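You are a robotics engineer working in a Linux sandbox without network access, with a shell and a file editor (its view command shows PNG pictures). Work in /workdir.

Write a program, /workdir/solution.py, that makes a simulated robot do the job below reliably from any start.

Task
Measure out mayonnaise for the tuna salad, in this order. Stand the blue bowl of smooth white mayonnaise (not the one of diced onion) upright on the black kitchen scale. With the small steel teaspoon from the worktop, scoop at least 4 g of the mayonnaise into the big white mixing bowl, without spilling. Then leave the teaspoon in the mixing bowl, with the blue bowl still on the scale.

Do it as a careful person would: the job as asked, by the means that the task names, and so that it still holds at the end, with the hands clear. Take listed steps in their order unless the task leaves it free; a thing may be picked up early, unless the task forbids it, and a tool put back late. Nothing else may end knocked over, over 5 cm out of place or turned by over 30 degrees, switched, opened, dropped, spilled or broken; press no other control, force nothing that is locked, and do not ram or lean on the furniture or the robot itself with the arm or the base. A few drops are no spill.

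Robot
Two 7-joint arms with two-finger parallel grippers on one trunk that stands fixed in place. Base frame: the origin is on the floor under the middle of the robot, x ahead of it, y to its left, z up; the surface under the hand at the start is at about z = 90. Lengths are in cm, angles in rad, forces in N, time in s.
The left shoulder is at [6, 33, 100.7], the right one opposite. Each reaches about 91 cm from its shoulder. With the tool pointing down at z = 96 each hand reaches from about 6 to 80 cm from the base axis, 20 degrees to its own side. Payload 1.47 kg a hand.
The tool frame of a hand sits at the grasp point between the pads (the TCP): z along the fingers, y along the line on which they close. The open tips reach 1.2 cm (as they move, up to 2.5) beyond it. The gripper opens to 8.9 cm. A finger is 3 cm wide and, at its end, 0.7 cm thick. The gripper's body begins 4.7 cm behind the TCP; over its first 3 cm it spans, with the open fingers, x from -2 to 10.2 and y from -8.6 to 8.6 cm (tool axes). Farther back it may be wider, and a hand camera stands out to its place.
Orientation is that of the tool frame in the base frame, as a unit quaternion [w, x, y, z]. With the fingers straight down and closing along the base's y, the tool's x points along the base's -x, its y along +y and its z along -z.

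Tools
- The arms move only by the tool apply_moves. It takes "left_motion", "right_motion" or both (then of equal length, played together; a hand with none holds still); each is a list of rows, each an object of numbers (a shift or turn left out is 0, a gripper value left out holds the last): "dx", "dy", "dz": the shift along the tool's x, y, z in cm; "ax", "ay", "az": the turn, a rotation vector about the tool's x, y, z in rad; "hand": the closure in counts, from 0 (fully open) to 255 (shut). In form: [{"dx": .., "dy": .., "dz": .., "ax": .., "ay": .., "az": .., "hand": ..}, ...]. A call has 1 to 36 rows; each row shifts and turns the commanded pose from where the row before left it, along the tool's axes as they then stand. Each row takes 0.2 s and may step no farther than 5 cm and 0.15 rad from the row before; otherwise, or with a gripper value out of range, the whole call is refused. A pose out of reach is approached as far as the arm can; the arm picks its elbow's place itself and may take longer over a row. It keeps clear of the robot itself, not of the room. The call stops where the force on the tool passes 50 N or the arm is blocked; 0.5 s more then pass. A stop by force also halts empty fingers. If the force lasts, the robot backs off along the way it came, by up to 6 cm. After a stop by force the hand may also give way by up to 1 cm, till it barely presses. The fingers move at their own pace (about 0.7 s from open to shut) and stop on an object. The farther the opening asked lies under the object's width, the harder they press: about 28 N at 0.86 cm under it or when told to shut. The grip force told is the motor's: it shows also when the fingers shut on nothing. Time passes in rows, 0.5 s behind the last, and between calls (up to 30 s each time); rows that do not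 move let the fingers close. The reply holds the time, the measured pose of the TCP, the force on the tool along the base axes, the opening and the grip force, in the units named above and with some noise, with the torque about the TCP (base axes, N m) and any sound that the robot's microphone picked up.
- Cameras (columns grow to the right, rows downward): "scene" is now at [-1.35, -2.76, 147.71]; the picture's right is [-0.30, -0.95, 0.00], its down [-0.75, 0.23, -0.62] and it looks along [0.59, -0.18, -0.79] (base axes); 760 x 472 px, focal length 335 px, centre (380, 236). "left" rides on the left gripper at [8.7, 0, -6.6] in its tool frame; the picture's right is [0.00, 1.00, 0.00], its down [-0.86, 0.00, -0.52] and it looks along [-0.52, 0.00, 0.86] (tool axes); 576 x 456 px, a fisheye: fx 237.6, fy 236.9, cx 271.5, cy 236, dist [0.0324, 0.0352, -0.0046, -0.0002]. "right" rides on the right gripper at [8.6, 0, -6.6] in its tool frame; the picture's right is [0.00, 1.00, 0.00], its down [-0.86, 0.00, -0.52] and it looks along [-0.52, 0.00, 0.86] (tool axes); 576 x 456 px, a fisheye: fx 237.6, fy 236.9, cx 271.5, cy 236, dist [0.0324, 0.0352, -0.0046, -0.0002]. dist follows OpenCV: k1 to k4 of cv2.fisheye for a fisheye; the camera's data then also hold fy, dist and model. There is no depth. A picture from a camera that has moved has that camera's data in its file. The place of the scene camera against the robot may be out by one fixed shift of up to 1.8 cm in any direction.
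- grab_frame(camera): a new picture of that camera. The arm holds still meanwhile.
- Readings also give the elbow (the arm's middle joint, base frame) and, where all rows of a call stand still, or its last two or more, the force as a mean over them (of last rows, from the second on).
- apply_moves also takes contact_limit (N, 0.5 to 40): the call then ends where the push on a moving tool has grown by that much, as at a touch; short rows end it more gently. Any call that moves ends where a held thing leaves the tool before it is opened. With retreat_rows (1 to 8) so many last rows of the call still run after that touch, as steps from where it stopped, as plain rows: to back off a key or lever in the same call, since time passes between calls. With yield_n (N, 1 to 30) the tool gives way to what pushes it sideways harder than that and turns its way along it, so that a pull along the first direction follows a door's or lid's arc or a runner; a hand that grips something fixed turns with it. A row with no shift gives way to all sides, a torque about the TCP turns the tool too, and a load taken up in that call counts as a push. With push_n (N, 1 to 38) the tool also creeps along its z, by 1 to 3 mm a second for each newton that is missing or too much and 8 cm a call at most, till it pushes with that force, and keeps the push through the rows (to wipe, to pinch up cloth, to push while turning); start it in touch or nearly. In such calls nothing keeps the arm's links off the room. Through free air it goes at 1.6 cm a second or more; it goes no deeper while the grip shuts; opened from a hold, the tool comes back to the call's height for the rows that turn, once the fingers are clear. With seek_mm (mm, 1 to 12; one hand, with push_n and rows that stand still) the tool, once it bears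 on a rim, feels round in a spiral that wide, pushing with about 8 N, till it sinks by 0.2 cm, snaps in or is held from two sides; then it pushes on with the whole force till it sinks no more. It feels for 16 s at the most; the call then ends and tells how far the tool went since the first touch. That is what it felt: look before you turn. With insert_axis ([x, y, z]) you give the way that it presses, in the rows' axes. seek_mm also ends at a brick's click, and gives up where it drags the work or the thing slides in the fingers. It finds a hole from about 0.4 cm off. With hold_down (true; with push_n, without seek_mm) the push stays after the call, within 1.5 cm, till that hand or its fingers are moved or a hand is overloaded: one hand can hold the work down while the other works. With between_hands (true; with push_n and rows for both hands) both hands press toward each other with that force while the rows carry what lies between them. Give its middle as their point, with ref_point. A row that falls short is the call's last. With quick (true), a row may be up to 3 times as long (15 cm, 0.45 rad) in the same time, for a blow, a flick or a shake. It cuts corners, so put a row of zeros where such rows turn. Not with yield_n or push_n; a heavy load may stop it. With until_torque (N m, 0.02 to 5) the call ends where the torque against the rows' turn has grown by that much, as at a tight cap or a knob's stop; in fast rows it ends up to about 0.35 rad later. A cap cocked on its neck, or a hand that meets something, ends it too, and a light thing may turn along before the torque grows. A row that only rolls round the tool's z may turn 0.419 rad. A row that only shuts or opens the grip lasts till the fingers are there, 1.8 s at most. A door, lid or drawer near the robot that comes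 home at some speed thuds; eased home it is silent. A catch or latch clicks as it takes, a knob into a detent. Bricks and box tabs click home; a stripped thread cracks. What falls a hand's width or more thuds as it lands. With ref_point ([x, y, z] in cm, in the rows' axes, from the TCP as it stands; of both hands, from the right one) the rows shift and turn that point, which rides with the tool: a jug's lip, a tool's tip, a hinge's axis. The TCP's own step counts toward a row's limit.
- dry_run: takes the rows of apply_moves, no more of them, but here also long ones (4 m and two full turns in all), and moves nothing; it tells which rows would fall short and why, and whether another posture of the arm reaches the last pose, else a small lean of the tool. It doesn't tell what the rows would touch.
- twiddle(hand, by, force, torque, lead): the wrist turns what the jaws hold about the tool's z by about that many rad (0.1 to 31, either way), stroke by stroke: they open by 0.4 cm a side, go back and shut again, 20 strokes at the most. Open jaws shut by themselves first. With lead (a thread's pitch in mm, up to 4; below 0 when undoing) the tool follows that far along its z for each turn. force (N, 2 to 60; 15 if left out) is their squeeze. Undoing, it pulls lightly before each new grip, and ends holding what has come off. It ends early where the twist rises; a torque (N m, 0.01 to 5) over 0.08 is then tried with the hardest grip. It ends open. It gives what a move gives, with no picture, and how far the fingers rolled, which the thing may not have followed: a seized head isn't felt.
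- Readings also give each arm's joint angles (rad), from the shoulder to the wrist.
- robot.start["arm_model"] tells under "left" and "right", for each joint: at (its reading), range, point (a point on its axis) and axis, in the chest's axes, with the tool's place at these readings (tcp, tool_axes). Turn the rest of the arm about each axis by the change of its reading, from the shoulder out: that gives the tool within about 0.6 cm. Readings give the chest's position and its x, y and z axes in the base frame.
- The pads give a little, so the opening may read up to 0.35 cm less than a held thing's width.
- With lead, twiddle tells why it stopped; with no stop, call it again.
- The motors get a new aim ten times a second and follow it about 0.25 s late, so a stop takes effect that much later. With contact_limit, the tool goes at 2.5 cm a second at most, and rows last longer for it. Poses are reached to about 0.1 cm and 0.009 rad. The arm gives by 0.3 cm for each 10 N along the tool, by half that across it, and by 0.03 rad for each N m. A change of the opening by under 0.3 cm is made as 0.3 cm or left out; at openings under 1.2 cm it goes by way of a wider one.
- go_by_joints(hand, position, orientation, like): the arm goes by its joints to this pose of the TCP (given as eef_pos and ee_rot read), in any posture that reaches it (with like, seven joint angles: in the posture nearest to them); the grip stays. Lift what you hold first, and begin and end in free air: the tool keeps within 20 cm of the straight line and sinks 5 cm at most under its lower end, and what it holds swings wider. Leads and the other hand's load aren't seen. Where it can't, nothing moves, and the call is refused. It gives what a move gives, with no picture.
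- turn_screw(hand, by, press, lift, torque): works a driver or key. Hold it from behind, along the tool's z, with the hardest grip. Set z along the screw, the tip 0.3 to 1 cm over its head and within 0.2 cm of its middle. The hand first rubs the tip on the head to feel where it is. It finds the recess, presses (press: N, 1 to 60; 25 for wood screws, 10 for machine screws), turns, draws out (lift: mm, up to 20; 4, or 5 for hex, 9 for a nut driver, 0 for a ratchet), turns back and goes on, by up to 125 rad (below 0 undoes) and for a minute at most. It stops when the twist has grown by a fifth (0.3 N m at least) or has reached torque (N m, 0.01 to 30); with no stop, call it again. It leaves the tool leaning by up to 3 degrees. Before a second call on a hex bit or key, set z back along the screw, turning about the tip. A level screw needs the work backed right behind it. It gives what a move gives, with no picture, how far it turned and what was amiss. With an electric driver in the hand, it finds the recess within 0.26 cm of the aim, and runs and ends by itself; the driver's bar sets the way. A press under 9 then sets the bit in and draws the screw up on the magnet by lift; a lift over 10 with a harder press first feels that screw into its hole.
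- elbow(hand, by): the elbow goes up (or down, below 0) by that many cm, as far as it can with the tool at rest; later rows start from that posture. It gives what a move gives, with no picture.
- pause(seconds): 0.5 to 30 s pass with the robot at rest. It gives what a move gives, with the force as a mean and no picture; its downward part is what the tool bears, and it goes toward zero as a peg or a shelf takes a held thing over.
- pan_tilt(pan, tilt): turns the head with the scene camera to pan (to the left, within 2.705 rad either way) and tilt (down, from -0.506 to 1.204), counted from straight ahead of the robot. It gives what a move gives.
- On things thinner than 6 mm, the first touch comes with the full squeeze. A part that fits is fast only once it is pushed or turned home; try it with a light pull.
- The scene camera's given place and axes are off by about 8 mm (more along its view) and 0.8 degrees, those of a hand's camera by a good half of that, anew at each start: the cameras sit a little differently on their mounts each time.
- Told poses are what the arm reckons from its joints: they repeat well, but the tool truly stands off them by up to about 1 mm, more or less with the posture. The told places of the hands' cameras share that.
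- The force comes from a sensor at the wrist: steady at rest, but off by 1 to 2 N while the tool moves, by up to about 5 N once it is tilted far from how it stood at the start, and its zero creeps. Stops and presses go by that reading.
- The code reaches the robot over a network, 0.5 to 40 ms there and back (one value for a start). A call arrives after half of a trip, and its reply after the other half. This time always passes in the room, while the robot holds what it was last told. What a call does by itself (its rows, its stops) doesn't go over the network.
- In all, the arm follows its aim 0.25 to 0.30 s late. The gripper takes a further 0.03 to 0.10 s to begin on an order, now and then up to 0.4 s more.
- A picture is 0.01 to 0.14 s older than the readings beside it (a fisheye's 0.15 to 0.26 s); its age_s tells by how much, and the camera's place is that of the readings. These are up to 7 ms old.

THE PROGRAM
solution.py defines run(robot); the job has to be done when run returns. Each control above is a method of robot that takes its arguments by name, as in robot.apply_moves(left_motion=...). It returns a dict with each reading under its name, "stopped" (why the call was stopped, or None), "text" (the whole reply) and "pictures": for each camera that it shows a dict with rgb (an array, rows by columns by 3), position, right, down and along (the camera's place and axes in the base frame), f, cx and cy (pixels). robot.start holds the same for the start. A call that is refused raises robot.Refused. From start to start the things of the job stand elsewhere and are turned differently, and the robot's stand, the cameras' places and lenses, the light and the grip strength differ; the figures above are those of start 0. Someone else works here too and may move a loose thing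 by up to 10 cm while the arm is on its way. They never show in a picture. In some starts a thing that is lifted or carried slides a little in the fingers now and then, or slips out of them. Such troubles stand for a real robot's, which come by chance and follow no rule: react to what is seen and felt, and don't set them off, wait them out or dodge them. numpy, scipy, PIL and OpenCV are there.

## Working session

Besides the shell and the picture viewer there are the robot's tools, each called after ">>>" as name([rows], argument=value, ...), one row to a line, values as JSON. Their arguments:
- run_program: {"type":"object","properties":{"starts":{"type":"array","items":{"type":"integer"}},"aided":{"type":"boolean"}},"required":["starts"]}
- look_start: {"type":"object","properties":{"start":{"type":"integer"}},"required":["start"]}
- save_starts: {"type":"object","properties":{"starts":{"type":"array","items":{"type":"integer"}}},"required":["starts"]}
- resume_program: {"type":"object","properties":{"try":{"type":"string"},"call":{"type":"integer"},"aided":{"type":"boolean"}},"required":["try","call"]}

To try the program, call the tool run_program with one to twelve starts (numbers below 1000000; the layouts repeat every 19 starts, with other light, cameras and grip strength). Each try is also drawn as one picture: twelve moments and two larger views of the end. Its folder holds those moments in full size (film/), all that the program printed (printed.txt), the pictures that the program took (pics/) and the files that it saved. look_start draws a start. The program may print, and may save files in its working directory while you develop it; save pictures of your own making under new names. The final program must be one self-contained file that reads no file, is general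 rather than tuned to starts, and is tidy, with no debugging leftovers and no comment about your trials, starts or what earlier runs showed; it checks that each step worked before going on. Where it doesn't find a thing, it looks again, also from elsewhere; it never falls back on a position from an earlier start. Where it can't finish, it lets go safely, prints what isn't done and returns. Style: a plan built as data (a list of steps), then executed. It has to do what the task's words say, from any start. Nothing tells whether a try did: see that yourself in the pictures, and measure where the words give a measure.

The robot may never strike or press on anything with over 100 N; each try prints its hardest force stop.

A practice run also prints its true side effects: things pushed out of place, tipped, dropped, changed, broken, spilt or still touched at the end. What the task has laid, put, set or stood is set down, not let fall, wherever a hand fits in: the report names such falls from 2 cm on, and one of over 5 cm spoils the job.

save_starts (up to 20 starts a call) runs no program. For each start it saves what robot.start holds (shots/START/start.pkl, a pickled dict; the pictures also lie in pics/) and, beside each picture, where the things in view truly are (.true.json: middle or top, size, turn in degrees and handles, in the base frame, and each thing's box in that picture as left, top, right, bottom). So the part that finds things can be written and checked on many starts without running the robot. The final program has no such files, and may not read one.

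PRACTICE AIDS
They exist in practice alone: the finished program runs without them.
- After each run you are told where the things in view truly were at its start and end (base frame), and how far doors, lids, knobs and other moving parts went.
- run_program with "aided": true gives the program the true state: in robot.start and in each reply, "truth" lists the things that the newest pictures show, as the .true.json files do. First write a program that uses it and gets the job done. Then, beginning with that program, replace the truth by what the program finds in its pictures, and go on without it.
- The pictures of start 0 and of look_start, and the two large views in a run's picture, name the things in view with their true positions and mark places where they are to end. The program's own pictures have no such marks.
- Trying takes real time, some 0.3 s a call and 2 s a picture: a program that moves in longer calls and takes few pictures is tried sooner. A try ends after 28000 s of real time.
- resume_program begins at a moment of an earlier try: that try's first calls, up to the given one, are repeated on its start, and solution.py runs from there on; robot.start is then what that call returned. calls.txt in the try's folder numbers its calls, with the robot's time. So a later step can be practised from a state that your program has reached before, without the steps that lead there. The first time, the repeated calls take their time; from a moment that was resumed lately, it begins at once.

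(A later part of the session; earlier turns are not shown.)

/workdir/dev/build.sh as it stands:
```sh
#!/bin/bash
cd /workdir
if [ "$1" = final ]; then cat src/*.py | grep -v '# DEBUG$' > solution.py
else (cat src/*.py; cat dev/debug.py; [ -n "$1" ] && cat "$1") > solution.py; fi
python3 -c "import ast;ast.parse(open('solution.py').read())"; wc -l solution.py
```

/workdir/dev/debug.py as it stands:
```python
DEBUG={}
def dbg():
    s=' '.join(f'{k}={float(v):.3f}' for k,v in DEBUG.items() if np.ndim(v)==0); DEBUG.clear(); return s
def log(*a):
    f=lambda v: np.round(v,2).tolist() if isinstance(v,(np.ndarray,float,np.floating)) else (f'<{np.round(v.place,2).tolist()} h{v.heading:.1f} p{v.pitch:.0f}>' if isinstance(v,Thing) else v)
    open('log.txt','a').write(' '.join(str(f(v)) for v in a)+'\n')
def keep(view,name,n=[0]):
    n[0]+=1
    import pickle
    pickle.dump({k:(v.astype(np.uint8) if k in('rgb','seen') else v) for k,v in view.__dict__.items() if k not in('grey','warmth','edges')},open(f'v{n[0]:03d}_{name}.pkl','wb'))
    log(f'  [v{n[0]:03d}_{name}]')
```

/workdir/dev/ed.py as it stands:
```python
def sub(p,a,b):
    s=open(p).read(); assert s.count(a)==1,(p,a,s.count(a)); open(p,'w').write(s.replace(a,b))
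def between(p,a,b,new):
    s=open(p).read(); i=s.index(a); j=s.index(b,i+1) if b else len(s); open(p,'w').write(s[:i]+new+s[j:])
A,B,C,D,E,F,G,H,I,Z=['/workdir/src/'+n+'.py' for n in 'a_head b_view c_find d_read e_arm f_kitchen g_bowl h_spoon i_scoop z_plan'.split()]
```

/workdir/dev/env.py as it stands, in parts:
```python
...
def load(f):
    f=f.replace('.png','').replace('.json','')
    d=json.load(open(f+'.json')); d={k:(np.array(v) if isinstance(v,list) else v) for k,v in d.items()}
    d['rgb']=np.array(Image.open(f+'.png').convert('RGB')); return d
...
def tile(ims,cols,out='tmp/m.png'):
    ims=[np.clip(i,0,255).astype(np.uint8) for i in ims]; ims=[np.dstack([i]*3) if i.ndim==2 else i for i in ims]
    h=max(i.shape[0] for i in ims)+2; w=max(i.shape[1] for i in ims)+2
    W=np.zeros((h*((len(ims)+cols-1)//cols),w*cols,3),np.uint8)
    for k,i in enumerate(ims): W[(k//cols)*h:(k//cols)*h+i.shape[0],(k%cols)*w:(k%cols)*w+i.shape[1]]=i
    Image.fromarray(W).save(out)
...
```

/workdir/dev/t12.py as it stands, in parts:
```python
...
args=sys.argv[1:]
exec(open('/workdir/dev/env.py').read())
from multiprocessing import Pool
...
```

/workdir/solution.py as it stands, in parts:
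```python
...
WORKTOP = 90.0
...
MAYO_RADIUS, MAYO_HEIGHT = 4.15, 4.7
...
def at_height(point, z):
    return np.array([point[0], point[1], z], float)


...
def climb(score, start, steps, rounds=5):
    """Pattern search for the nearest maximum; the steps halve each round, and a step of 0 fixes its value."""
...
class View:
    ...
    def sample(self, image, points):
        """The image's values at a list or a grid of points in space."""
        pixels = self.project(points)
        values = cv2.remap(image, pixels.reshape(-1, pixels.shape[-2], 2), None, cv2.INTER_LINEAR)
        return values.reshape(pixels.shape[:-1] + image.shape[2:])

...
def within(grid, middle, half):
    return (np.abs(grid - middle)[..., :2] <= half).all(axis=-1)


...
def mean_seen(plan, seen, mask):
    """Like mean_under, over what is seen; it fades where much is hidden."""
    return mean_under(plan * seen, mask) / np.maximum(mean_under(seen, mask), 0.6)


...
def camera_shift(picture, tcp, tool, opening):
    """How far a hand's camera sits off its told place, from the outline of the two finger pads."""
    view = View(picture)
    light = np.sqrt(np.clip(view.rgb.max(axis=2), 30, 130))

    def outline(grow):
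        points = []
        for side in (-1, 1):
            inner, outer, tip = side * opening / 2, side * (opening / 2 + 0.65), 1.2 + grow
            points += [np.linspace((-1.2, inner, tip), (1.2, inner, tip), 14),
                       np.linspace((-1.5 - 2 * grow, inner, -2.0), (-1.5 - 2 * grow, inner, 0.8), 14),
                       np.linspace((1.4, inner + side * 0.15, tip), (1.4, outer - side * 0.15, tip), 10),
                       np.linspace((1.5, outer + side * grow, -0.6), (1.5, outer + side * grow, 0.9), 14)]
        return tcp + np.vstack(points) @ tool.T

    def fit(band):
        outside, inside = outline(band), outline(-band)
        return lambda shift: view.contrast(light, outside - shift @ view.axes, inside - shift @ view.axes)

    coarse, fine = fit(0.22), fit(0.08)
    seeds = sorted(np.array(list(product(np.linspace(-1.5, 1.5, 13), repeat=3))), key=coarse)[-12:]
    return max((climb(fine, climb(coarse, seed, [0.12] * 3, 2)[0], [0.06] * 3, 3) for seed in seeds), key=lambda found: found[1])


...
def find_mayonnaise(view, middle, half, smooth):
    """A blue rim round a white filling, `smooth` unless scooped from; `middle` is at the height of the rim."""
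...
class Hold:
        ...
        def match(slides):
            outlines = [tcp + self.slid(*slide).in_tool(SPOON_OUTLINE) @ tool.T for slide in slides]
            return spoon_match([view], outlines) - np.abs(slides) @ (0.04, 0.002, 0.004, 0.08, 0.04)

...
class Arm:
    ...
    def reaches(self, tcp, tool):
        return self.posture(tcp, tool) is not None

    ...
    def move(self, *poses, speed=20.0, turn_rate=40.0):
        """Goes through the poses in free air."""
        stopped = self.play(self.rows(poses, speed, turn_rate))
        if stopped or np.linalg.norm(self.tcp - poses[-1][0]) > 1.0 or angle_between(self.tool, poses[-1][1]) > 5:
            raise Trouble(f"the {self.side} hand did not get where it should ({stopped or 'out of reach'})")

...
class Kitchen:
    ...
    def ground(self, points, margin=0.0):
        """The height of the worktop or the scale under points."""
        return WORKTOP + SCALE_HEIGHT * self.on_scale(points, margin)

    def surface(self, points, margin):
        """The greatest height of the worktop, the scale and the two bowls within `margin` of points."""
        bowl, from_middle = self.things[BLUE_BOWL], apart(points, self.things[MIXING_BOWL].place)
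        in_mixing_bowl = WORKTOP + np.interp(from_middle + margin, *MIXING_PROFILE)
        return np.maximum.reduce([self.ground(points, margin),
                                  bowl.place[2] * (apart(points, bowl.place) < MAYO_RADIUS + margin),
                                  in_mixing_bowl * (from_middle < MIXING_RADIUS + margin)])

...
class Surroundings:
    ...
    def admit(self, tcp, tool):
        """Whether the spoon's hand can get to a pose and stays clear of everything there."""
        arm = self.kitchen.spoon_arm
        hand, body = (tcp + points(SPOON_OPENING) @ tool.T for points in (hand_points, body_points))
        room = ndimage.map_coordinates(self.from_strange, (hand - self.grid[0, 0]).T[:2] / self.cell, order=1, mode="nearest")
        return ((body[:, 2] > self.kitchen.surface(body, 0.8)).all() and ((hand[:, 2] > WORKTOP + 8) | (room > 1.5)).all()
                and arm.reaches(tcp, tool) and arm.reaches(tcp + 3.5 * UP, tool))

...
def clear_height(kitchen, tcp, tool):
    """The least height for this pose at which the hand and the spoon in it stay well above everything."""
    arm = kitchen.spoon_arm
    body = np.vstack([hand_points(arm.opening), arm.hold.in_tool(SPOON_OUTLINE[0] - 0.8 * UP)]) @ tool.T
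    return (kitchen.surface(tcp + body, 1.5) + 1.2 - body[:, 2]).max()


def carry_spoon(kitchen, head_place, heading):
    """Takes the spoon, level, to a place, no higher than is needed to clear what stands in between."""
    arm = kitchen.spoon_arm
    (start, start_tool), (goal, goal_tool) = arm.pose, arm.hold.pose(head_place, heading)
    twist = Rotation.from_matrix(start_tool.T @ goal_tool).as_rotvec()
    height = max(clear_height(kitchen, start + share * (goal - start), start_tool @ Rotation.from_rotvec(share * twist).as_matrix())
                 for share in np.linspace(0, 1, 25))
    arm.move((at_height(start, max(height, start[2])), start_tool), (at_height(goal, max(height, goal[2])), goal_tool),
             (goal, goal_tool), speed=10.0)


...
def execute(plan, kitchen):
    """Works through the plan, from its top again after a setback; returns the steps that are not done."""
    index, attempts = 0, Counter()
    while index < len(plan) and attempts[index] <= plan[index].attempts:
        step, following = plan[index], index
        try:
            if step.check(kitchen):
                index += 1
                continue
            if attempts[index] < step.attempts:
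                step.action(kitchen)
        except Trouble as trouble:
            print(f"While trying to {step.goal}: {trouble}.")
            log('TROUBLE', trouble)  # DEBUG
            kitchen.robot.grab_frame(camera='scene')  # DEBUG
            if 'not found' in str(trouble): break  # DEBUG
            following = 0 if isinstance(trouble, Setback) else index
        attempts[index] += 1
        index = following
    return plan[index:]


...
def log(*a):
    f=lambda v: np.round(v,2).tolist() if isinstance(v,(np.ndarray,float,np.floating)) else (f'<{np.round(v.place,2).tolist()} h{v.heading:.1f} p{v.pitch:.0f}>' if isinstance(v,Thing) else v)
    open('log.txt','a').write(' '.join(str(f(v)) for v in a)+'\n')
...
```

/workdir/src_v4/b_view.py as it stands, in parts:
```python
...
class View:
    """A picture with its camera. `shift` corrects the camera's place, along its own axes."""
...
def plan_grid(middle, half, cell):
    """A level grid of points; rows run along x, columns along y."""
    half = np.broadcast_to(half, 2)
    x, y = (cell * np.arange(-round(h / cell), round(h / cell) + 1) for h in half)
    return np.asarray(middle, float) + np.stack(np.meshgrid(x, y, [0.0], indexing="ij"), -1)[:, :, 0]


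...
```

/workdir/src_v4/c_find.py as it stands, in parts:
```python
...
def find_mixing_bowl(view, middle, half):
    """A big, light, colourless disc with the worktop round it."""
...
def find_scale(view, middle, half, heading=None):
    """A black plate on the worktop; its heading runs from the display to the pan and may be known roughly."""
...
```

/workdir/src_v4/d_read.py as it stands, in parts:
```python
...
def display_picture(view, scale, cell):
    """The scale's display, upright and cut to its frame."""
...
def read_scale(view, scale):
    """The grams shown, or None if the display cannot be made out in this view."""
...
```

```bash
cd /workdir; dev/sum.sh 035 | sed 's/ h[0-9]*//g'; grep -h '^upside' runs/035*/log.txt | cut -c8- | tr '\n' ';'
```

```text
start24 no-teaspoon no-teaspoon no-teaspoon sp.53/.04 no-blue touch w212 sp.54/.06 TURN rf.09rNone !teaspoon is no longer where it was! sp.59/.05 sp.62/.00 TURN rf.63r-2 rf.65r-2 sp.63/.10 rf.72r2 rf.71r0 w212 wNone w204 S6 D9.48/0.0/8.0 sp.36/.08 wNone
start25 touch w212 sp.51/.11 TURN rf.63r-5 rf.70r-2 sp.60/.03 rf.73r0 rf.65r2 w212 w212 w205 S6 D6.24/4.35/2.65 S9 D9.44/1.3/5.7 S10 D9.25/0.0/7.0 sp.33/.06 wNone
start26 !blue bowl slipped out of the fingers! no-blue touch w212 sp.47/.16 rf.60r0 rf.59r-5 w212 wNone w203 S6 D9.08/0.0/9.0 sp.31/.13 wNone
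start27 touch w212 sp.42/.07 TURN rf.54r5 rf.63r0 sp.54/.02 rf.61r2 rf.59r2 w212 w212 w204 S6 D7.95/0.0/7.95 sp.43/.09 wNone
start28 touch w212 sp.47/.03 TURN rf.62r-7 rf.50r5 !teaspoon slipped out of the fingers! sp.40/.00 TURN rf.42r-2 rf.47r-15 touch sp.56/.04 rf.61r-10 TURN rf.67r-15 rf.65r-12 sp.56/.09 rf.67r-2 rf.59r0 !teaspoon slipped out of the fingers! sp.55/.06 rf.67r0 rf.62r-2 w212 wNone w206 S6 D5.15/4.36/2.06 S9 D10.3/0.0/6.0 sp.44/.07 wNone
start29 touch w212 sp.51/.17 rf.65r7 rf.56r0 w212 wNone w205 S6 D0.0/6.98/0.01 S9 D13.49/0.0/7.0 sp.33/.02 wNone
start30 touch w212 sp.49/.13 TURN rf.57r-2 rf.68r-5 sp.59/.03 rf.08rNone !teaspoon is no longer where it was! sp.50/.03 sp.58/.12 rf.67r-10 TURN rf.70r-17 rf.70r-15 sp.61/.03 rf.72r2 rf.69r0 w212 wNone w204 S6 D8.48/0.0/8.0 sp.38/.09 wNone
False [0.5899999737739563, 0.47999998927116394];False [0.6800000071525574, 0.5299999713897705];False [0.6800000071525574, 0.6200000047683716];False [0.5799999833106995, 0.5199999809265137];False [0.6700000166893005, 0.6100000143051147];False [0.5299999713897705, 0.44999998807907104];False [0.5, 0.46000000834465027];False [0.6399999856948853, 0.5799999833106995];False [0.5199999809265137, 0.44999998807907104];False [0.550000011920929, 0.47999998927116394];False [0.6299999952316284, 0.5400000214576721];False [0.6299999952316284, 0.5799999833106995];False [0.6299999952316284, 0.5799999833106995];False [0.5799999833106995, 0.5199999809265137];False [0.5400000214576721, 0.47999998927116394];False [0.6399999856948853, 0.550000011920929];False [0.6100000143051147, 0.5400000214576721];False [0.6499999761581421, 0.5799999833106995];
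```

View /workdir/runs/035_start28/film.png

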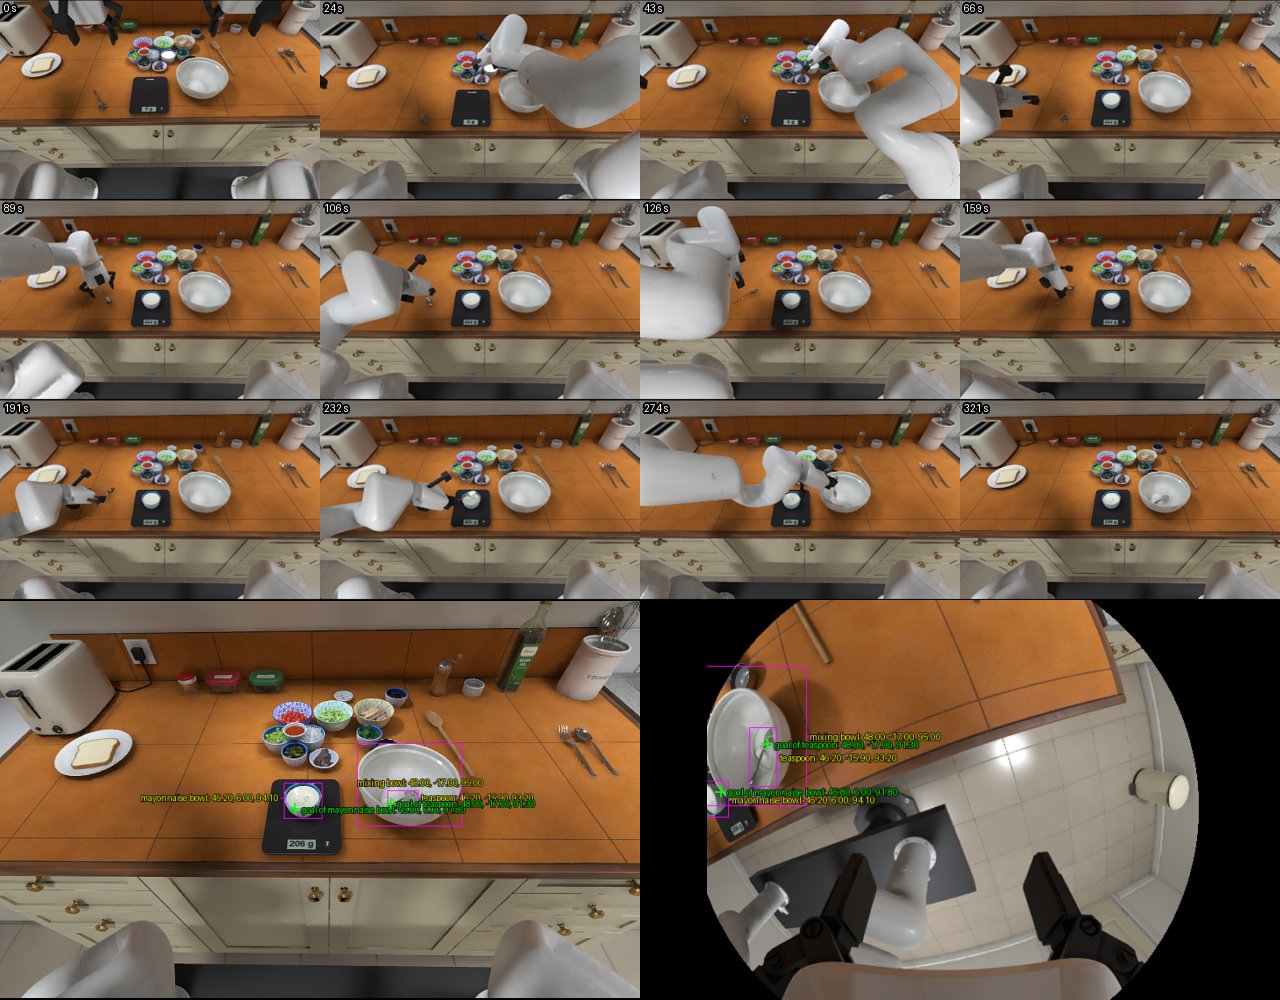

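```bash
cd /workdir && dev/build.sh final && python3 - <<'E'
import ast,re,collections,builtins
src=open('solution.py').read(); t=ast.parse(src)
words=collections.Counter(re.findall(r'\w+',src))
defs=set()
for n in ast.walk(t):
    if isinstance(n,(ast.FunctionDef,ast.ClassDef)): defs.add(n.name)
    elif isinstance(n,ast.Name) and isinstance(n.ctx,ast.Store): defs.add(n.id)
    elif isinstance(n,ast.Attribute) and isinstance(n.ctx,ast.Store): defs.add(n.attr)
    elif isinstance(n,ast.alias): defs.add(n.asname or n.name)
    elif isinstance(n,ast.arg): defs.add(n.arg)
    elif isinstance(n,ast.ExceptHandler) and n.name: defs.add(n.name)
print('once',[d for d in defs if words[d]<2])
print('undefined',{n.id for n in ast.walk(t) if isinstance(n,ast.Name) and n.id not in defs and not hasattr(builtins,n.id)})
for f in ast.walk(t):
    if isinstance(f,ast.FunctionDef):
        st={n.id for n in ast.walk(f) if isinstance(n,ast.Name) and isinstance(n.ctx,ast.Store)}|{a.arg for a in f.args.args}
        ld={n.id for n in ast.walk(f) if isinstance(n,ast.Name) and isinstance(n.ctx,ast.Load)}
        if st-ld-{'_','self'}: print(f.name,st-ld-{'_','self'})
print('longest',sorted(map(len,src.splitlines()))[-8:], sum(len(l)>120 for l in src.splitlines()))
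E
grep -nE 'DEBUG|truth|log\(|open\(|pickle|run [0-9]|trial|start [0-9]' solution.py | grep -v np.log; awk 'length>120{print FILENAME":"FNR": "$0}' src/*.py | grep -v 'DEBUG$' | cut -c5-
```

```text
1613 solution.py
once []
undefined set()
longest [126, 126, 126, 127, 127, 128, 129, 132] 14
a_head.py:85:     moves = np.array([m for m in product(*[(-1, 0, 1) if step else (0,) for step in steps]) if 0 < np.abs(m).sum() <= 2])
b_view.py:129:     return max((climb(fine, climb(coarse, seed, [0.12] * 3, 2)[0], [0.06] * 3, 3) for seed in seeds), key=lambda found: found[1])
c_find.py:15:     score = within(grid, middle, half) * np.clip(blueness, 0, 0.3) * brightness / 255 * np.exp(-(smooth * grain / 0.035) ** 2)
c_find.py:35:     pale = foreign * np.clip((view.grey - 35) / 35, 0, 1) * np.clip(2.5 - 5 * np.ptp(view.rgb, axis=2) / (view.grey + 10), 0, 1)
c_find.py:39:     score = mean_seen(view.sample(pale, grid), seen, inside) ** 3 * mean_seen(view.sample(1 - foreign, grid), seen, around)
c_find.py:250:         if all(apart(spoon.place, other.place) > 2.5 or abs(wrap(spoon.heading - other.heading)) > 20 for other in candidates):
c_find.py:336:         slide, value = climb(lambda one: match([one])[0], slides[np.argmax(match(slides))], [0.1, 1.2, 0.6, 0.1, 0.06], 2)
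f_kitchen.py:64:                 thing = find_mayonnaise(view, at_height(thing.place, self.ground(thing.place) + MAYO_HEIGHT), 4.0, smooth)
h_spoon.py:17:         bare = ndimage.binary_opening(ndimage.binary_closing(bare), iterations=2) & (kitchen.surface(self.grid, 0) == WORKTOP)
h_spoon.py:29:         room = ndimage.map_coordinates(self.from_strange, (hand - self.grid[0, 0]).T[:2] / self.cell, order=1, mode="nearest")
h_spoon.py:30:         return ((body[:, 2] > self.kitchen.surface(body, 0.8)).all() and ((hand[:, 2] > WORKTOP + 8) | (room > 1.5)).all()
h_spoon.py:101:     height = max(clear_height(kitchen, start + share * (goal - start), start_tool @ Rotation.from_rotvec(share * twist).as_matrix())
h_spoon.py:149:     turning = [(Thing(spot, heading).points(SPOON_HEAD), heading) for heading in outward - pinch.flip + np.linspace(*wrist, 6)]
z_plan.py:64:         print(f"Done: the scale has lost {kitchen.grams_taken} g; about {kitchen.grams_given:.0f} g lie in the mixing bowl.")
```

```bash
cd /workdir && python3 - <<'E'
import glob,re
for d in sorted(glob.glob('runs/028*')+glob.glob('runs/03[125]*')):
    ws=[float(m[1]) for l in open(d+'/log.txt') if (m:=re.search(r' left .* w (\S+) q',l))]
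    ws=[w for w in ws if .1<w<1.2]
    if ws: print(d[6:8]+d[8:].replace('start',''),f'{min(ws):.2f}',end='; ')
E
cat > tmp/e.py <<'E'
exec(open('dev/ed.py').read())
sub(A,'''    moves = np.array([m for m in product(*[(-1, 0, 1) if step else (0,) for step in steps]) if 0 < np.abs(m).sum() <= 2])
''','''    moves = np.array([move for move in product(*[(-1, 0, 1) if step else (0,) for step in steps])
                      if 0 < np.abs(move).sum() <= 2])
''')
sub(B,'''    return max((climb(fine, climb(coarse, seed, [0.12] * 3, 2)[0], [0.06] * 3, 3) for seed in seeds), key=lambda found: found[1])
''','''    found = [climb(fine, climb(coarse, seed, [0.12] * 3, 2)[0], [0.06] * 3, 3) for seed in seeds]
    return max(found, key=lambda pair: pair[1])
''')
sub(B,'''"""How far a hand's camera sits off its told place, from the outline of the two finger pads."""''','''"""How far a hand's camera sits off its told place, from the outline of the finger pads, and how well that fits."""''')
sub(C,'''    score = within(grid, middle, half) * np.clip(blueness, 0, 0.3) * brightness / 255 * np.exp(-(smooth * grain / 0.035) ** 2)
''','''    evenness = np.exp(-(grain / 0.035) ** 2) if smooth else 1.0
    score = within(grid, middle, half) * np.clip(blueness, 0, 0.3) * brightness / 255 * evenness
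''')
sub(C,'''    pale = foreign * np.clip((view.grey - 35) / 35, 0, 1) * np.clip(2.5 - 5 * np.ptp(view.rgb, axis=2) / (view.grey + 10), 0, 1)
''','''    colour = np.ptp(view.rgb, axis=2) / (view.grey + 10)
    pale = foreign * np.clip((view.grey - 35) / 35, 0, 1) * np.clip(2.5 - 5 * colour, 0, 1)
''')
sub(C,'''    score = mean_seen(view.sample(pale, grid), seen, inside) ** 3 * mean_seen(view.sample(1 - foreign, grid), seen, around)
''','''    score = (mean_seen(view.sample(pale, grid), seen, inside) ** 3
             * mean_seen(view.sample(1 - foreign, grid), seen, around))
''')
sub(C,'''> 20 for other in candidates):''','''> 20
               for other in candidates):''')
sub(C,'''        slide, value = climb(lambda one: match([one])[0], slides[np.argmax(match(slides))], [0.1, 1.2, 0.6, 0.1, 0.06], 2)
''','''        rough = slides[np.argmax(match(slides))]
        slide, value = climb(lambda one: match([one])[0], rough, [0.1, 1.2, 0.6, 0.1, 0.06], 2)
''')
sub(F,'''                thing = find_mayonnaise(view, at_height(thing.place, self.ground(thing.place) + MAYO_HEIGHT), 4.0, smooth)
''','''                rim = at_height(thing.place, self.ground(thing.place) + MAYO_HEIGHT)
                thing = find_mayonnaise(view, rim, 4.0, smooth)
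''')
sub(H,'''iterations=2) & (kitchen.surface(self.grid, 0) == WORKTOP)
''','''iterations=2)
        bare &= kitchen.surface(self.grid, 0) == WORKTOP
''')
between(H,'        room = ndimage.map_coordinates','                and arm.reaches(tcp, tool)','''        cells = (hand - self.grid[0, 0]).T[:2] / self.cell
        room = ndimage.map_coordinates(self.from_strange, cells, order=1, mode="nearest")
        return ((body[:, 2] > self.kitchen.surface(body, 0.8)).all()
                and ((hand[:, 2] > WORKTOP + 8) | (room > 1.5)).all()
''')
between(H,'    height = max(clear_height(kitchen, start','    arm.move((at_height(start','''    way = [(start + share * (goal - start), start_tool @ Rotation.from_rotvec(share * twist).as_matrix())
           for share in np.linspace(0, 1, 25)]
    height = max(clear_height(kitchen, *pose) for pose in way)
''')
sub(H,'''heading) for heading in outward - pinch.flip''','''heading)
               for heading in outward - pinch.flip''')
sub(Z,'''f"Done: the scale has lost {kitchen.grams_taken} g; about {kitchen.grams_given:.0f} g lie in the mixing bowl."''','''f"Done: the scale lost {kitchen.grams_taken} g; the mixing bowl holds about {kitchen.grams_given:.0f} g."''')
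sub(Z,'''        except Trouble as trouble:
            print(f"While trying''','''        except (Trouble, kitchen.robot.Refused) as trouble:
            print(f"While trying''')
E
python3 tmp/e.py; dev/build.sh final; awk 'length>120' solution.py; grep -n '#' solution.py | grep -v '# ----' | cut -c1-150; tail -c 200 solution.py
```

```text
28_10 0.79; 28_12 0.76; 28_13 0.75; 28_14 0.69; 28_15 0.76; 28_16 0.75; 28_18 0.80; 28_9 0.72; 31_15 0.76; 31_17 0.81; 31_19 0.85; 31_20 0.85; 31_22 0.73; 31_23 0.81; 31_8 0.77; 32_10 0.79; 32_14 0.69; 32_18 0.63; 32_23 0.81; 35_24 0.78; 35_25 0.76; 35_26 0.81; 35_27 0.80; 35_28 0.65; 35_29 0.84; 35_30 0.68; 1626 solution.py
250:# Each finder searches one view within `half` of `middle` and returns a Thing, or None.
430:UPSIDE_DOWN = (-2.0, 180.0)  # pitch and roll
597:# The display's digits 0 to 9: ink from 0 to 9 in ten rows of seven cells.
1207:STEADY_ROLL = 9.0  # a handle that is pinched more aslant than this rolls over between the pads
1429:GRAMS_SPARE = 2  # for the display's rounding and the film that stays on the spoon
1430:DOLLOP_PER_GRAM = 1.0  # square cm of the mixing bowl that a gram covers when heaped; spread thin, 2.5 times that
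1431:SHAKES = (6.0, 9.0, 10.0)  # strokes in cm, gentlest first: hard ones work the spoon loose
1433:SWIVEL = -21.0  # off the arm's line, which keeps the wrist away from its stop and its straight posture
1434:# The spoon's head through the blue bowl: cm forward of its middle, cm over its rim, degrees of dip.
rint("Not done: " + "; ".join(step.goal for step in not_done) + ".")
    else:
        print(f"Done: the scale lost {kitchen.grams_taken} g; the mixing bowl holds about {kitchen.grams_given:.0f} g.")
```

```bash
cd /workdir && cp solution.py solution_v5_final.py
```

```text
(no output)
```

>>> run_program(starts=[31,32,33,34,35,36,37,38,39,40,41,42])

```text
start 31: the program ran to its end; ended at 259 s after 174 calls; force stops 0; side effects: none; picture: runs/036_start31/film.png
truly, at the start (base frame, cm): mayonnaise bowl middle [74.4, -3.5, 92.3], turned -90.0 degrees; kitchen scale pan top [50.8, 6.0, 91.8], turned -90.0 degrees; teaspoon middle [49.8, 19.8, 90.7], turned -19.0 degrees; mixing bowl middle [45.0, -16.8, 95.0], turned -5.0 degrees; kitchen scale tare button middle [40.4, 0.5, 91.9], slid to -0.0 (shut 0.0, open 0.2); kitchen scale middle [49.0, 6.0, 90.9], turned -90.0 degrees; gherkin bowl middle [68.5, 9.3, 92.0], turned -90.0 degrees; anchovy fillet middle [66.5, 0.9, 91.2], turned -91.0 degrees; anchovy fillet middle [67.4, 2.6, 91.4], turned -90.0 degrees
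truly, at the end (base frame, cm): mayonnaise bowl middle [50.3, 6.3, 94.1], turned -90.0 degrees; kitchen scale pan top [50.8, 6.0, 91.8], turned -90.0 degrees; teaspoon middle [43.4, -15.9, 93.1], turned -51.0 degrees; mixing bowl middle [45.0, -16.8, 95.0], turned -5.0 degrees
truly, parts that move: kitchen scale tare button slides from 0 (shut) to 2 (open) mm: -0 at the start, -0 to -0 on the way, -0 at the end
Done: the scale lost 8 g; the mixing bowl holds about 8 g.

start 32: the program ran to its end; ended at 206 s after 136 calls; force stops 0; side effects: none; picture: runs/036_start32/film.png
truly, at the start (base frame, cm): mayonnaise bowl middle [69.4, -3.5, 92.3], turned -90.0 degrees; kitchen scale pan top [45.8, 6.0, 91.8], turned -90.0 degrees; teaspoon middle [49.9, 25.2, 90.7], turned -115.0 degrees; mixing bowl middle [43.3, -29.5, 95.0], turned -179.0 degrees; kitchen scale tare button middle [35.4, 0.5, 91.9], slid to -0.0 (shut 0.0, open 0.2); kitchen scale middle [44.0, 6.0, 90.9], turned -90.0 degrees; steel cup middle [65.9, -15.9, 91.6], turned -90.0 degrees; anchovy fillet middle [61.5, 0.9, 91.2], turned -91.0 degrees
truly, at the end (base frame, cm): mayonnaise bowl middle [45.7, 6.2, 94.1], turned -90.0 degrees; kitchen scale pan top [45.8, 6.0, 91.8], turned -90.0 degrees; teaspoon middle [42.1, -28.0, 93.1], turned -61.0 degrees; mixing bowl middle [43.3, -29.5, 95.0], turned -179.0 degrees
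truly, parts that move: kitchen scale tare button slides from 0 (shut) to 2 (open) mm: -0 at the start, -0 to -0 on the way, -0 at the end
Done: the scale lost 9 g; the mixing bowl holds about 9 g.

start 33: the program ran to its end; ended at 172 s after 112 calls; force stops 0; side effects: none; picture: runs/036_start33/film.png
truly, at the start (base frame, cm): mayonnaise bowl middle [74.4, -3.5, 92.3], turned -90.0 degrees; kitchen scale pan top [50.8, 6.0, 91.8], turned -90.0 degrees; teaspoon middle [47.7, 21.5, 90.7], turned -37.0 degrees; mixing bowl middle [45.5, -26.4, 95.0], turned 105.0 degrees; kitchen scale tare button middle [40.4, 0.5, 91.9], slid to -0.0 (shut 0.0, open 0.2); kitchen scale middle [49.0, 6.0, 90.9], turned -90.0 degrees; gherkin piece middle [67.9, 9.1, 92.9], turned -108.0 degrees; gherkin bowl middle [68.5, 9.3, 92.0], turned -90.0 degrees
truly, at the end (base frame, cm): mayonnaise bowl middle [50.1, 6.3, 94.1], turned -90.0 degrees; kitchen scale pan top [50.8, 6.0, 91.8], turned -90.0 degrees; teaspoon middle [44.1, -24.8, 93.2], turned -58.0 degrees; mixing bowl middle [45.5, -26.4, 95.0], turned 105.0 degrees
truly, parts that move: kitchen scale tare button slides from 0 (shut) to 2 (open) mm: -0 at the start, -0 to -0 on the way, -0 at the end
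Done: the scale lost 7 g; the mixing bowl holds about 7 g.

start 34: the program ran to its end; ended at 190 s after 133 calls; force stops 0; side effects: none; picture: runs/036_start34/film.png
truly, at the start (base frame, cm): mayonnaise bowl middle [64.4, 1.5, 92.3], turned -90.0 degrees; kitchen scale pan top [40.8, 11.0, 91.8], turned -90.0 degrees; teaspoon middle [32.5, 33.2, 90.7], turned 3.0 degrees; mixing bowl middle [41.0, -13.0, 95.0], turned -90.0 degrees; kitchen scale tare button middle [30.4, 5.5, 91.9], slid to -0.0 (shut 0.0, open 0.2); kitchen scale middle [39.0, 11.0, 90.9], turned -90.0 degrees
truly, at the end (base frame, cm): mayonnaise bowl middle [40.5, 11.2, 94.1], turned -88.0 degrees; kitchen scale pan top [40.8, 11.0, 91.8], turned -90.0 degrees; teaspoon middle [39.6, -11.9, 93.1], turned -53.0 degrees; mixing bowl middle [41.0, -13.0, 95.0], turned -90.0 degrees
truly, parts that move: kitchen scale tare button slides from 0 (shut) to 2 (open) mm: -0 at the start, -0 to -0 on the way, -0 at the end
While trying to pick up the teaspoon: the teaspoon slipped out of the fingers.
Done: the scale lost 9 g; the mixing bowl holds about 9 g.

start 35: the program ran to its end; ended at 191 s after 116 calls; force stops 0; side effects: none; picture: runs/036_start35/film.png
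truly, at the start (base frame, cm): mayonnaise bowl middle [74.4, -8.5, 92.3], turned -90.0 degrees; kitchen scale pan top [50.8, 1.0, 91.8], turned -90.0 degrees; teaspoon middle [41.2, 21.1, 90.7], turned 72.0 degrees; mixing bowl middle [45.9, -25.5, 95.0], turned -98.0 degrees; kitchen scale tare button middle [40.4, -4.5, 91.9], slid to -0.0 (shut 0.0, open 0.2); kitchen scale middle [49.0, 1.0, 90.9], turned -90.0 degrees
truly, at the end (base frame, cm): mayonnaise bowl middle [50.8, 1.0, 94.1], turned -90.0 degrees; kitchen scale pan top [50.8, 1.0, 91.8], turned -90.0 degrees; teaspoon middle [46.8, -24.0, 93.0], turned -88.0 degrees; mixing bowl middle [45.9, -25.5, 95.0], turned -99.0 degrees
truly, parts that move: kitchen scale tare button slides from 0 (shut) to 2 (open) mm: -0 at the start, -0 to -0 on the way, -0 at the end
While trying to leave the teaspoon in the mixing bowl: the teaspoon slipped out of the fingers.
Done: the scale lost 7 g; the mixing bowl holds about 7 g.

start 36: the program ran to its end; ended at 172 s after 112 calls; force stops 0; side effects: none; picture: runs/036_start36/film.png
truly, at the start (base frame, cm): mayonnaise bowl middle [79.4, -13.5, 92.3], turned -90.0 degrees; kitchen scale pan top [55.8, -4.0, 91.8], turned -90.0 degrees; teaspoon middle [52.1, 20.7, 90.7], turned -66.0 degrees; mixing bowl middle [49.1, -35.4, 95.0], turned -95.0 degrees; kitchen scale tare button middle [45.4, -9.5, 91.9], slid to -0.0 (shut 0.0, open 0.2); kitchen scale middle [54.0, -4.0, 90.9], turned -90.0 degrees
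truly, at the end (base frame, cm): mayonnaise bowl middle [55.7, -3.8, 94.1], turned -90.0 degrees; kitchen scale pan top [55.8, -4.0, 91.8], turned -90.0 degrees; teaspoon middle [48.0, -34.4, 92.9], turned -58.0 degrees; mixing bowl middle [49.1, -35.4, 95.0], turned -95.0 degrees
truly, parts that move: kitchen scale tare button slides from 0 (shut) to 2 (open) mm: -0 at the start, -0 to -0 on the way, -0 at the end
Done: the scale lost 8 g; the mixing bowl holds about 8 g.

start 37: the program ran to its end; ended at 224 s after 140 calls; force stops 0; side effects: none; picture: runs/036_start37/film.png
truly, at the start (base frame, cm): mayonnaise bowl middle [69.4, -3.5, 92.3], turned -90.0 degrees; kitchen scale pan top [45.8, 6.0, 91.8], turned -90.0 degrees; teaspoon middle [36.8, 25.0, 90.7], turned -138.0 degrees; mixing bowl middle [46.0, -18.0, 95.0], turned -90.0 degrees; kitchen scale middle [44.0, 6.0, 90.9], turned -90.0 degrees; kitchen scale tare button middle [35.4, 0.5, 91.9], slid to -0.0 (shut 0.0, open 0.2); gherkin piece middle [62.9, 9.1, 92.9], turned -108.0 degrees; gherkin bowl middle [63.5, 9.3, 92.0], turned -90.0 degrees; gherkin piece middle [64.5, 8.1, 92.6], turned -119.0 degrees; steel cup middle [65.9, -15.9, 91.6], turned -90.0 degrees; anchovy fillet middle [62.4, 2.6, 91.4], turned -90.0 degrees; chilli sauce dish middle [69.2, 9.4, 95.7], turned -90.0 degrees; anchovy fillet middle [61.5, 0.9, 91.2], turned -91.0 degrees
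truly, at the end (base frame, cm): mayonnaise bowl middle [45.5, 6.0, 94.1], turned -90.0 degrees; kitchen scale pan top [45.8, 6.0, 91.8], turned -90.0 degrees; teaspoon middle [44.5, -17.7, 92.5], turned -40.0 degrees; mixing bowl middle [46.0, -18.0, 95.0], turned -90.0 degrees
truly, parts that move: kitchen scale tare button slides from 0 (shut) to 2 (open) mm: -0 at the start, -0 to -0 on the way, -0 at the end
While trying to leave the teaspoon in the mixing bowl: the teaspoon slipped out of the fingers.
Done: the scale lost 8 g; the mixing bowl holds about 8 g.

start 38: the program ran to its end; ended at 198 s after 121 calls; force stops 0; side effects: none; picture: runs/036_start38/film.png
truly, at the start (base frame, cm): mayonnaise bowl middle [69.4, -8.5, 92.3], turned -90.0 degrees; kitchen scale pan top [45.8, 1.0, 91.8], turned -90.0 degrees; teaspoon middle [51.2, 20.6, 90.7], turned 62.0 degrees; mixing bowl middle [46.0, -23.0, 95.0], turned -90.0 degrees; kitchen scale tare button middle [35.4, -4.5, 91.9], slid to -0.0 (shut 0.0, open 0.2); kitchen scale middle [44.0, 1.0, 90.9], turned -90.0 degrees
truly, at the end (base frame, cm): mayonnaise bowl middle [45.2, 1.1, 94.1], turned -90.0 degrees; kitchen scale pan top [45.8, 1.0, 91.8], turned -90.0 degrees; teaspoon middle [44.3, -21.7, 93.2], turned -55.0 degrees; mixing bowl middle [46.0, -23.0, 95.0], turned -90.0 degrees
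truly, parts that move: kitchen scale tare button slides from 0 (shut) to 2 (open) mm: -0 at the start, -0 to -0 on the way, -0 at the end
Done: the scale lost 8 g; the mixing bowl holds about 8 g.

start 39: the program ran to its end; ended at 249 s after 163 calls; force stops 0; side effects: none; picture: runs/036_start39/film.png
truly, at the start (base frame, cm): mayonnaise bowl middle [69.4, 1.5, 92.3], turned -90.0 degrees; kitchen scale pan top [45.8, 11.0, 91.8], turned -90.0 degrees; teaspoon middle [39.2, 29.9, 90.7], turned -65.0 degrees; mixing bowl middle [39.1, -15.7, 95.0], turned 95.0 degrees; kitchen scale tare button middle [35.4, 5.5, 91.9], slid to -0.0 (shut 0.0, open 0.2); kitchen scale middle [44.0, 11.0, 90.9], turned -90.0 degrees; steel cup middle [65.9, -10.9, 91.6], turned -90.0 degrees
truly, at the end (base frame, cm): mayonnaise bowl middle [45.4, 11.0, 94.1], turned -88.0 degrees; kitchen scale pan top [45.8, 11.0, 91.8], turned -90.0 degrees; teaspoon middle [37.6, -14.4, 93.2], turned -55.0 degrees; mixing bowl middle [39.1, -15.7, 95.0], turned 95.0 degrees
truly, parts that move: kitchen scale tare button slides from 0 (shut) to 2 (open) mm: -0 at the start, -0 to -0 on the way, -0 at the end
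While trying to pick up the teaspoon: the teaspoon is no longer where it was.
While trying to pick up the teaspoon: the teaspoon slipped out of the fingers.
Done: the scale lost 9 g; the mixing bowl holds about 9 g.

start 40: the simulator could not run this start; take another

start 41: the program ran to its end; ended at 299 s after 209 calls; force stops 0; side effects: none; picture: runs/036_start41/film.png
truly, at the start (base frame, cm): mayonnaise bowl middle [74.4, -3.5, 92.3], turned -90.0 degrees; kitchen scale pan top [50.8, 6.0, 91.8], turned -90.0 degrees; teaspoon middle [53.0, 23.7, 90.7], turned 49.0 degrees; mixing bowl middle [51.0, -18.0, 95.0], turned -90.0 degrees; kitchen scale tare button middle [40.4, 0.5, 91.9], slid to -0.0 (shut 0.0, open 0.2); kitchen scale middle [49.0, 6.0, 90.9], turned -90.0 degrees
truly, at the end (base frame, cm): mayonnaise bowl middle [50.0, 5.9, 94.1], turned -90.0 degrees; kitchen scale pan top [50.8, 6.0, 91.8], turned -90.0 degrees; teaspoon middle [49.9, -16.9, 93.0], turned -51.0 degrees; mixing bowl middle [51.0, -18.0, 95.0], turned -90.0 degrees
truly, parts that move: kitchen scale tare button slides from 0 (shut) to 2 (open) mm: -0 at the start, -0 to -0 on the way, -0 at the end
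While trying to pick up the teaspoon: the teaspoon is no longer where it was.
Done: the scale lost 7 g; the mixing bowl holds about 6 g.

start 42: the program ran to its end; ended at 344 s after 227 calls; force stops 0; side effects: none; picture: runs/036_start42/film.png
truly, at the start (base frame, cm): mayonnaise bowl middle [74.4, -3.5, 92.3], turned -90.0 degrees; kitchen scale pan top [50.8, 6.0, 91.8], turned -90.0 degrees; teaspoon middle [55.4, 23.8, 90.7], turned -138.0 degrees; mixing bowl middle [45.1, -25.9, 95.0], turned -1.0 degrees; kitchen scale tare button middle [40.4, 0.5, 91.9], slid to -0.0 (shut 0.0, open 0.2); kitchen scale middle [49.0, 6.0, 90.9], turned -90.0 degrees
truly, at the end (base frame, cm): mayonnaise bowl middle [50.2, 5.9, 94.1], turned -90.0 degrees; kitchen scale pan top [50.8, 6.0, 91.8], turned -90.0 degrees; teaspoon middle [43.9, -24.6, 93.1], turned -57.0 degrees; mixing bowl middle [45.1, -25.9, 95.0], turned -1.0 degrees
truly, parts that move: kitchen scale tare button slides from 0 (shut) to 2 (open) mm: -0 at the start, -0 to -0 on the way, -0 at the end; top right unit drawer slides from 0 (shut) to 475 (open) mm: 0 at the start, 0 to 0 on the way, 0 at the end; crank handle turns from 0 (shut) to 360 (open) degrees: -0 at the start, -0 to -0 on the way, -0 at the end
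Done: the scale lost 9 g; the mixing bowl holds about 9 g.
```

```bash
cd /workdir; for s in 35 37; do grep -n -B4 -A1 -i 'left the tool' runs/036_start$s/calls.txt | cut -c1-110; done; cat > dev/verify.py <<'E'
# verify.py NNN : for each try, the scale after placing / at the end, and the mixing bowl at the end
exec(open('/workdir/dev/env.py').read())
ims=[]
for d in sorted(glob.glob(f'runs/{sys.argv[1]}_*')):
    R=[View(load(f)) for f in sorted(glob.glob(d+'/pics/*_right.png'))]
    v=R[-3]; mix=find_mixing_bowl(v,v.position,12.0)
    im=v.sample(v.rgb,plan_grid(at_height(mix.place,91.5),9.5,0.06))[::-1,::-1].clip(0,255)
    end=np.array(Image.open(d+'/film.png').convert('RGB'))[735:895,190:507]
    first=None
    for w in R[5:]:
        sc=find_scale(w,w.position,14.0)
        if sc and read_scale(w,sc): first=display_picture(w,sc,0.04); break
    im=np.vstack([im,end]).astype(np.uint8).copy()
    if first is not None: im[:first.shape[0],-first.shape[1]:]=(first/first.max()*255)[...,None]
    cv2.putText(im,d[14:],(3,20),0,0.7,(255,0,0),2); ims.append(im)
tile(ims,6)
E
python3 dev/verify.py 036; ls runs/036_start35/film; tail -22 runs/036_start35/calls.txt | head -3
```

```text
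00_0s.png
01_10s.png
02_33s.png
03_45s.png
04_56s.png
05_70s.png
06_91s.png
07_108s.png
08_122s.png
09_145s.png
10_178s.png
11_191s.png
95 161.4 s grab_frame
96 162.9 s apply_moves
97 164.3 s apply_moves
```

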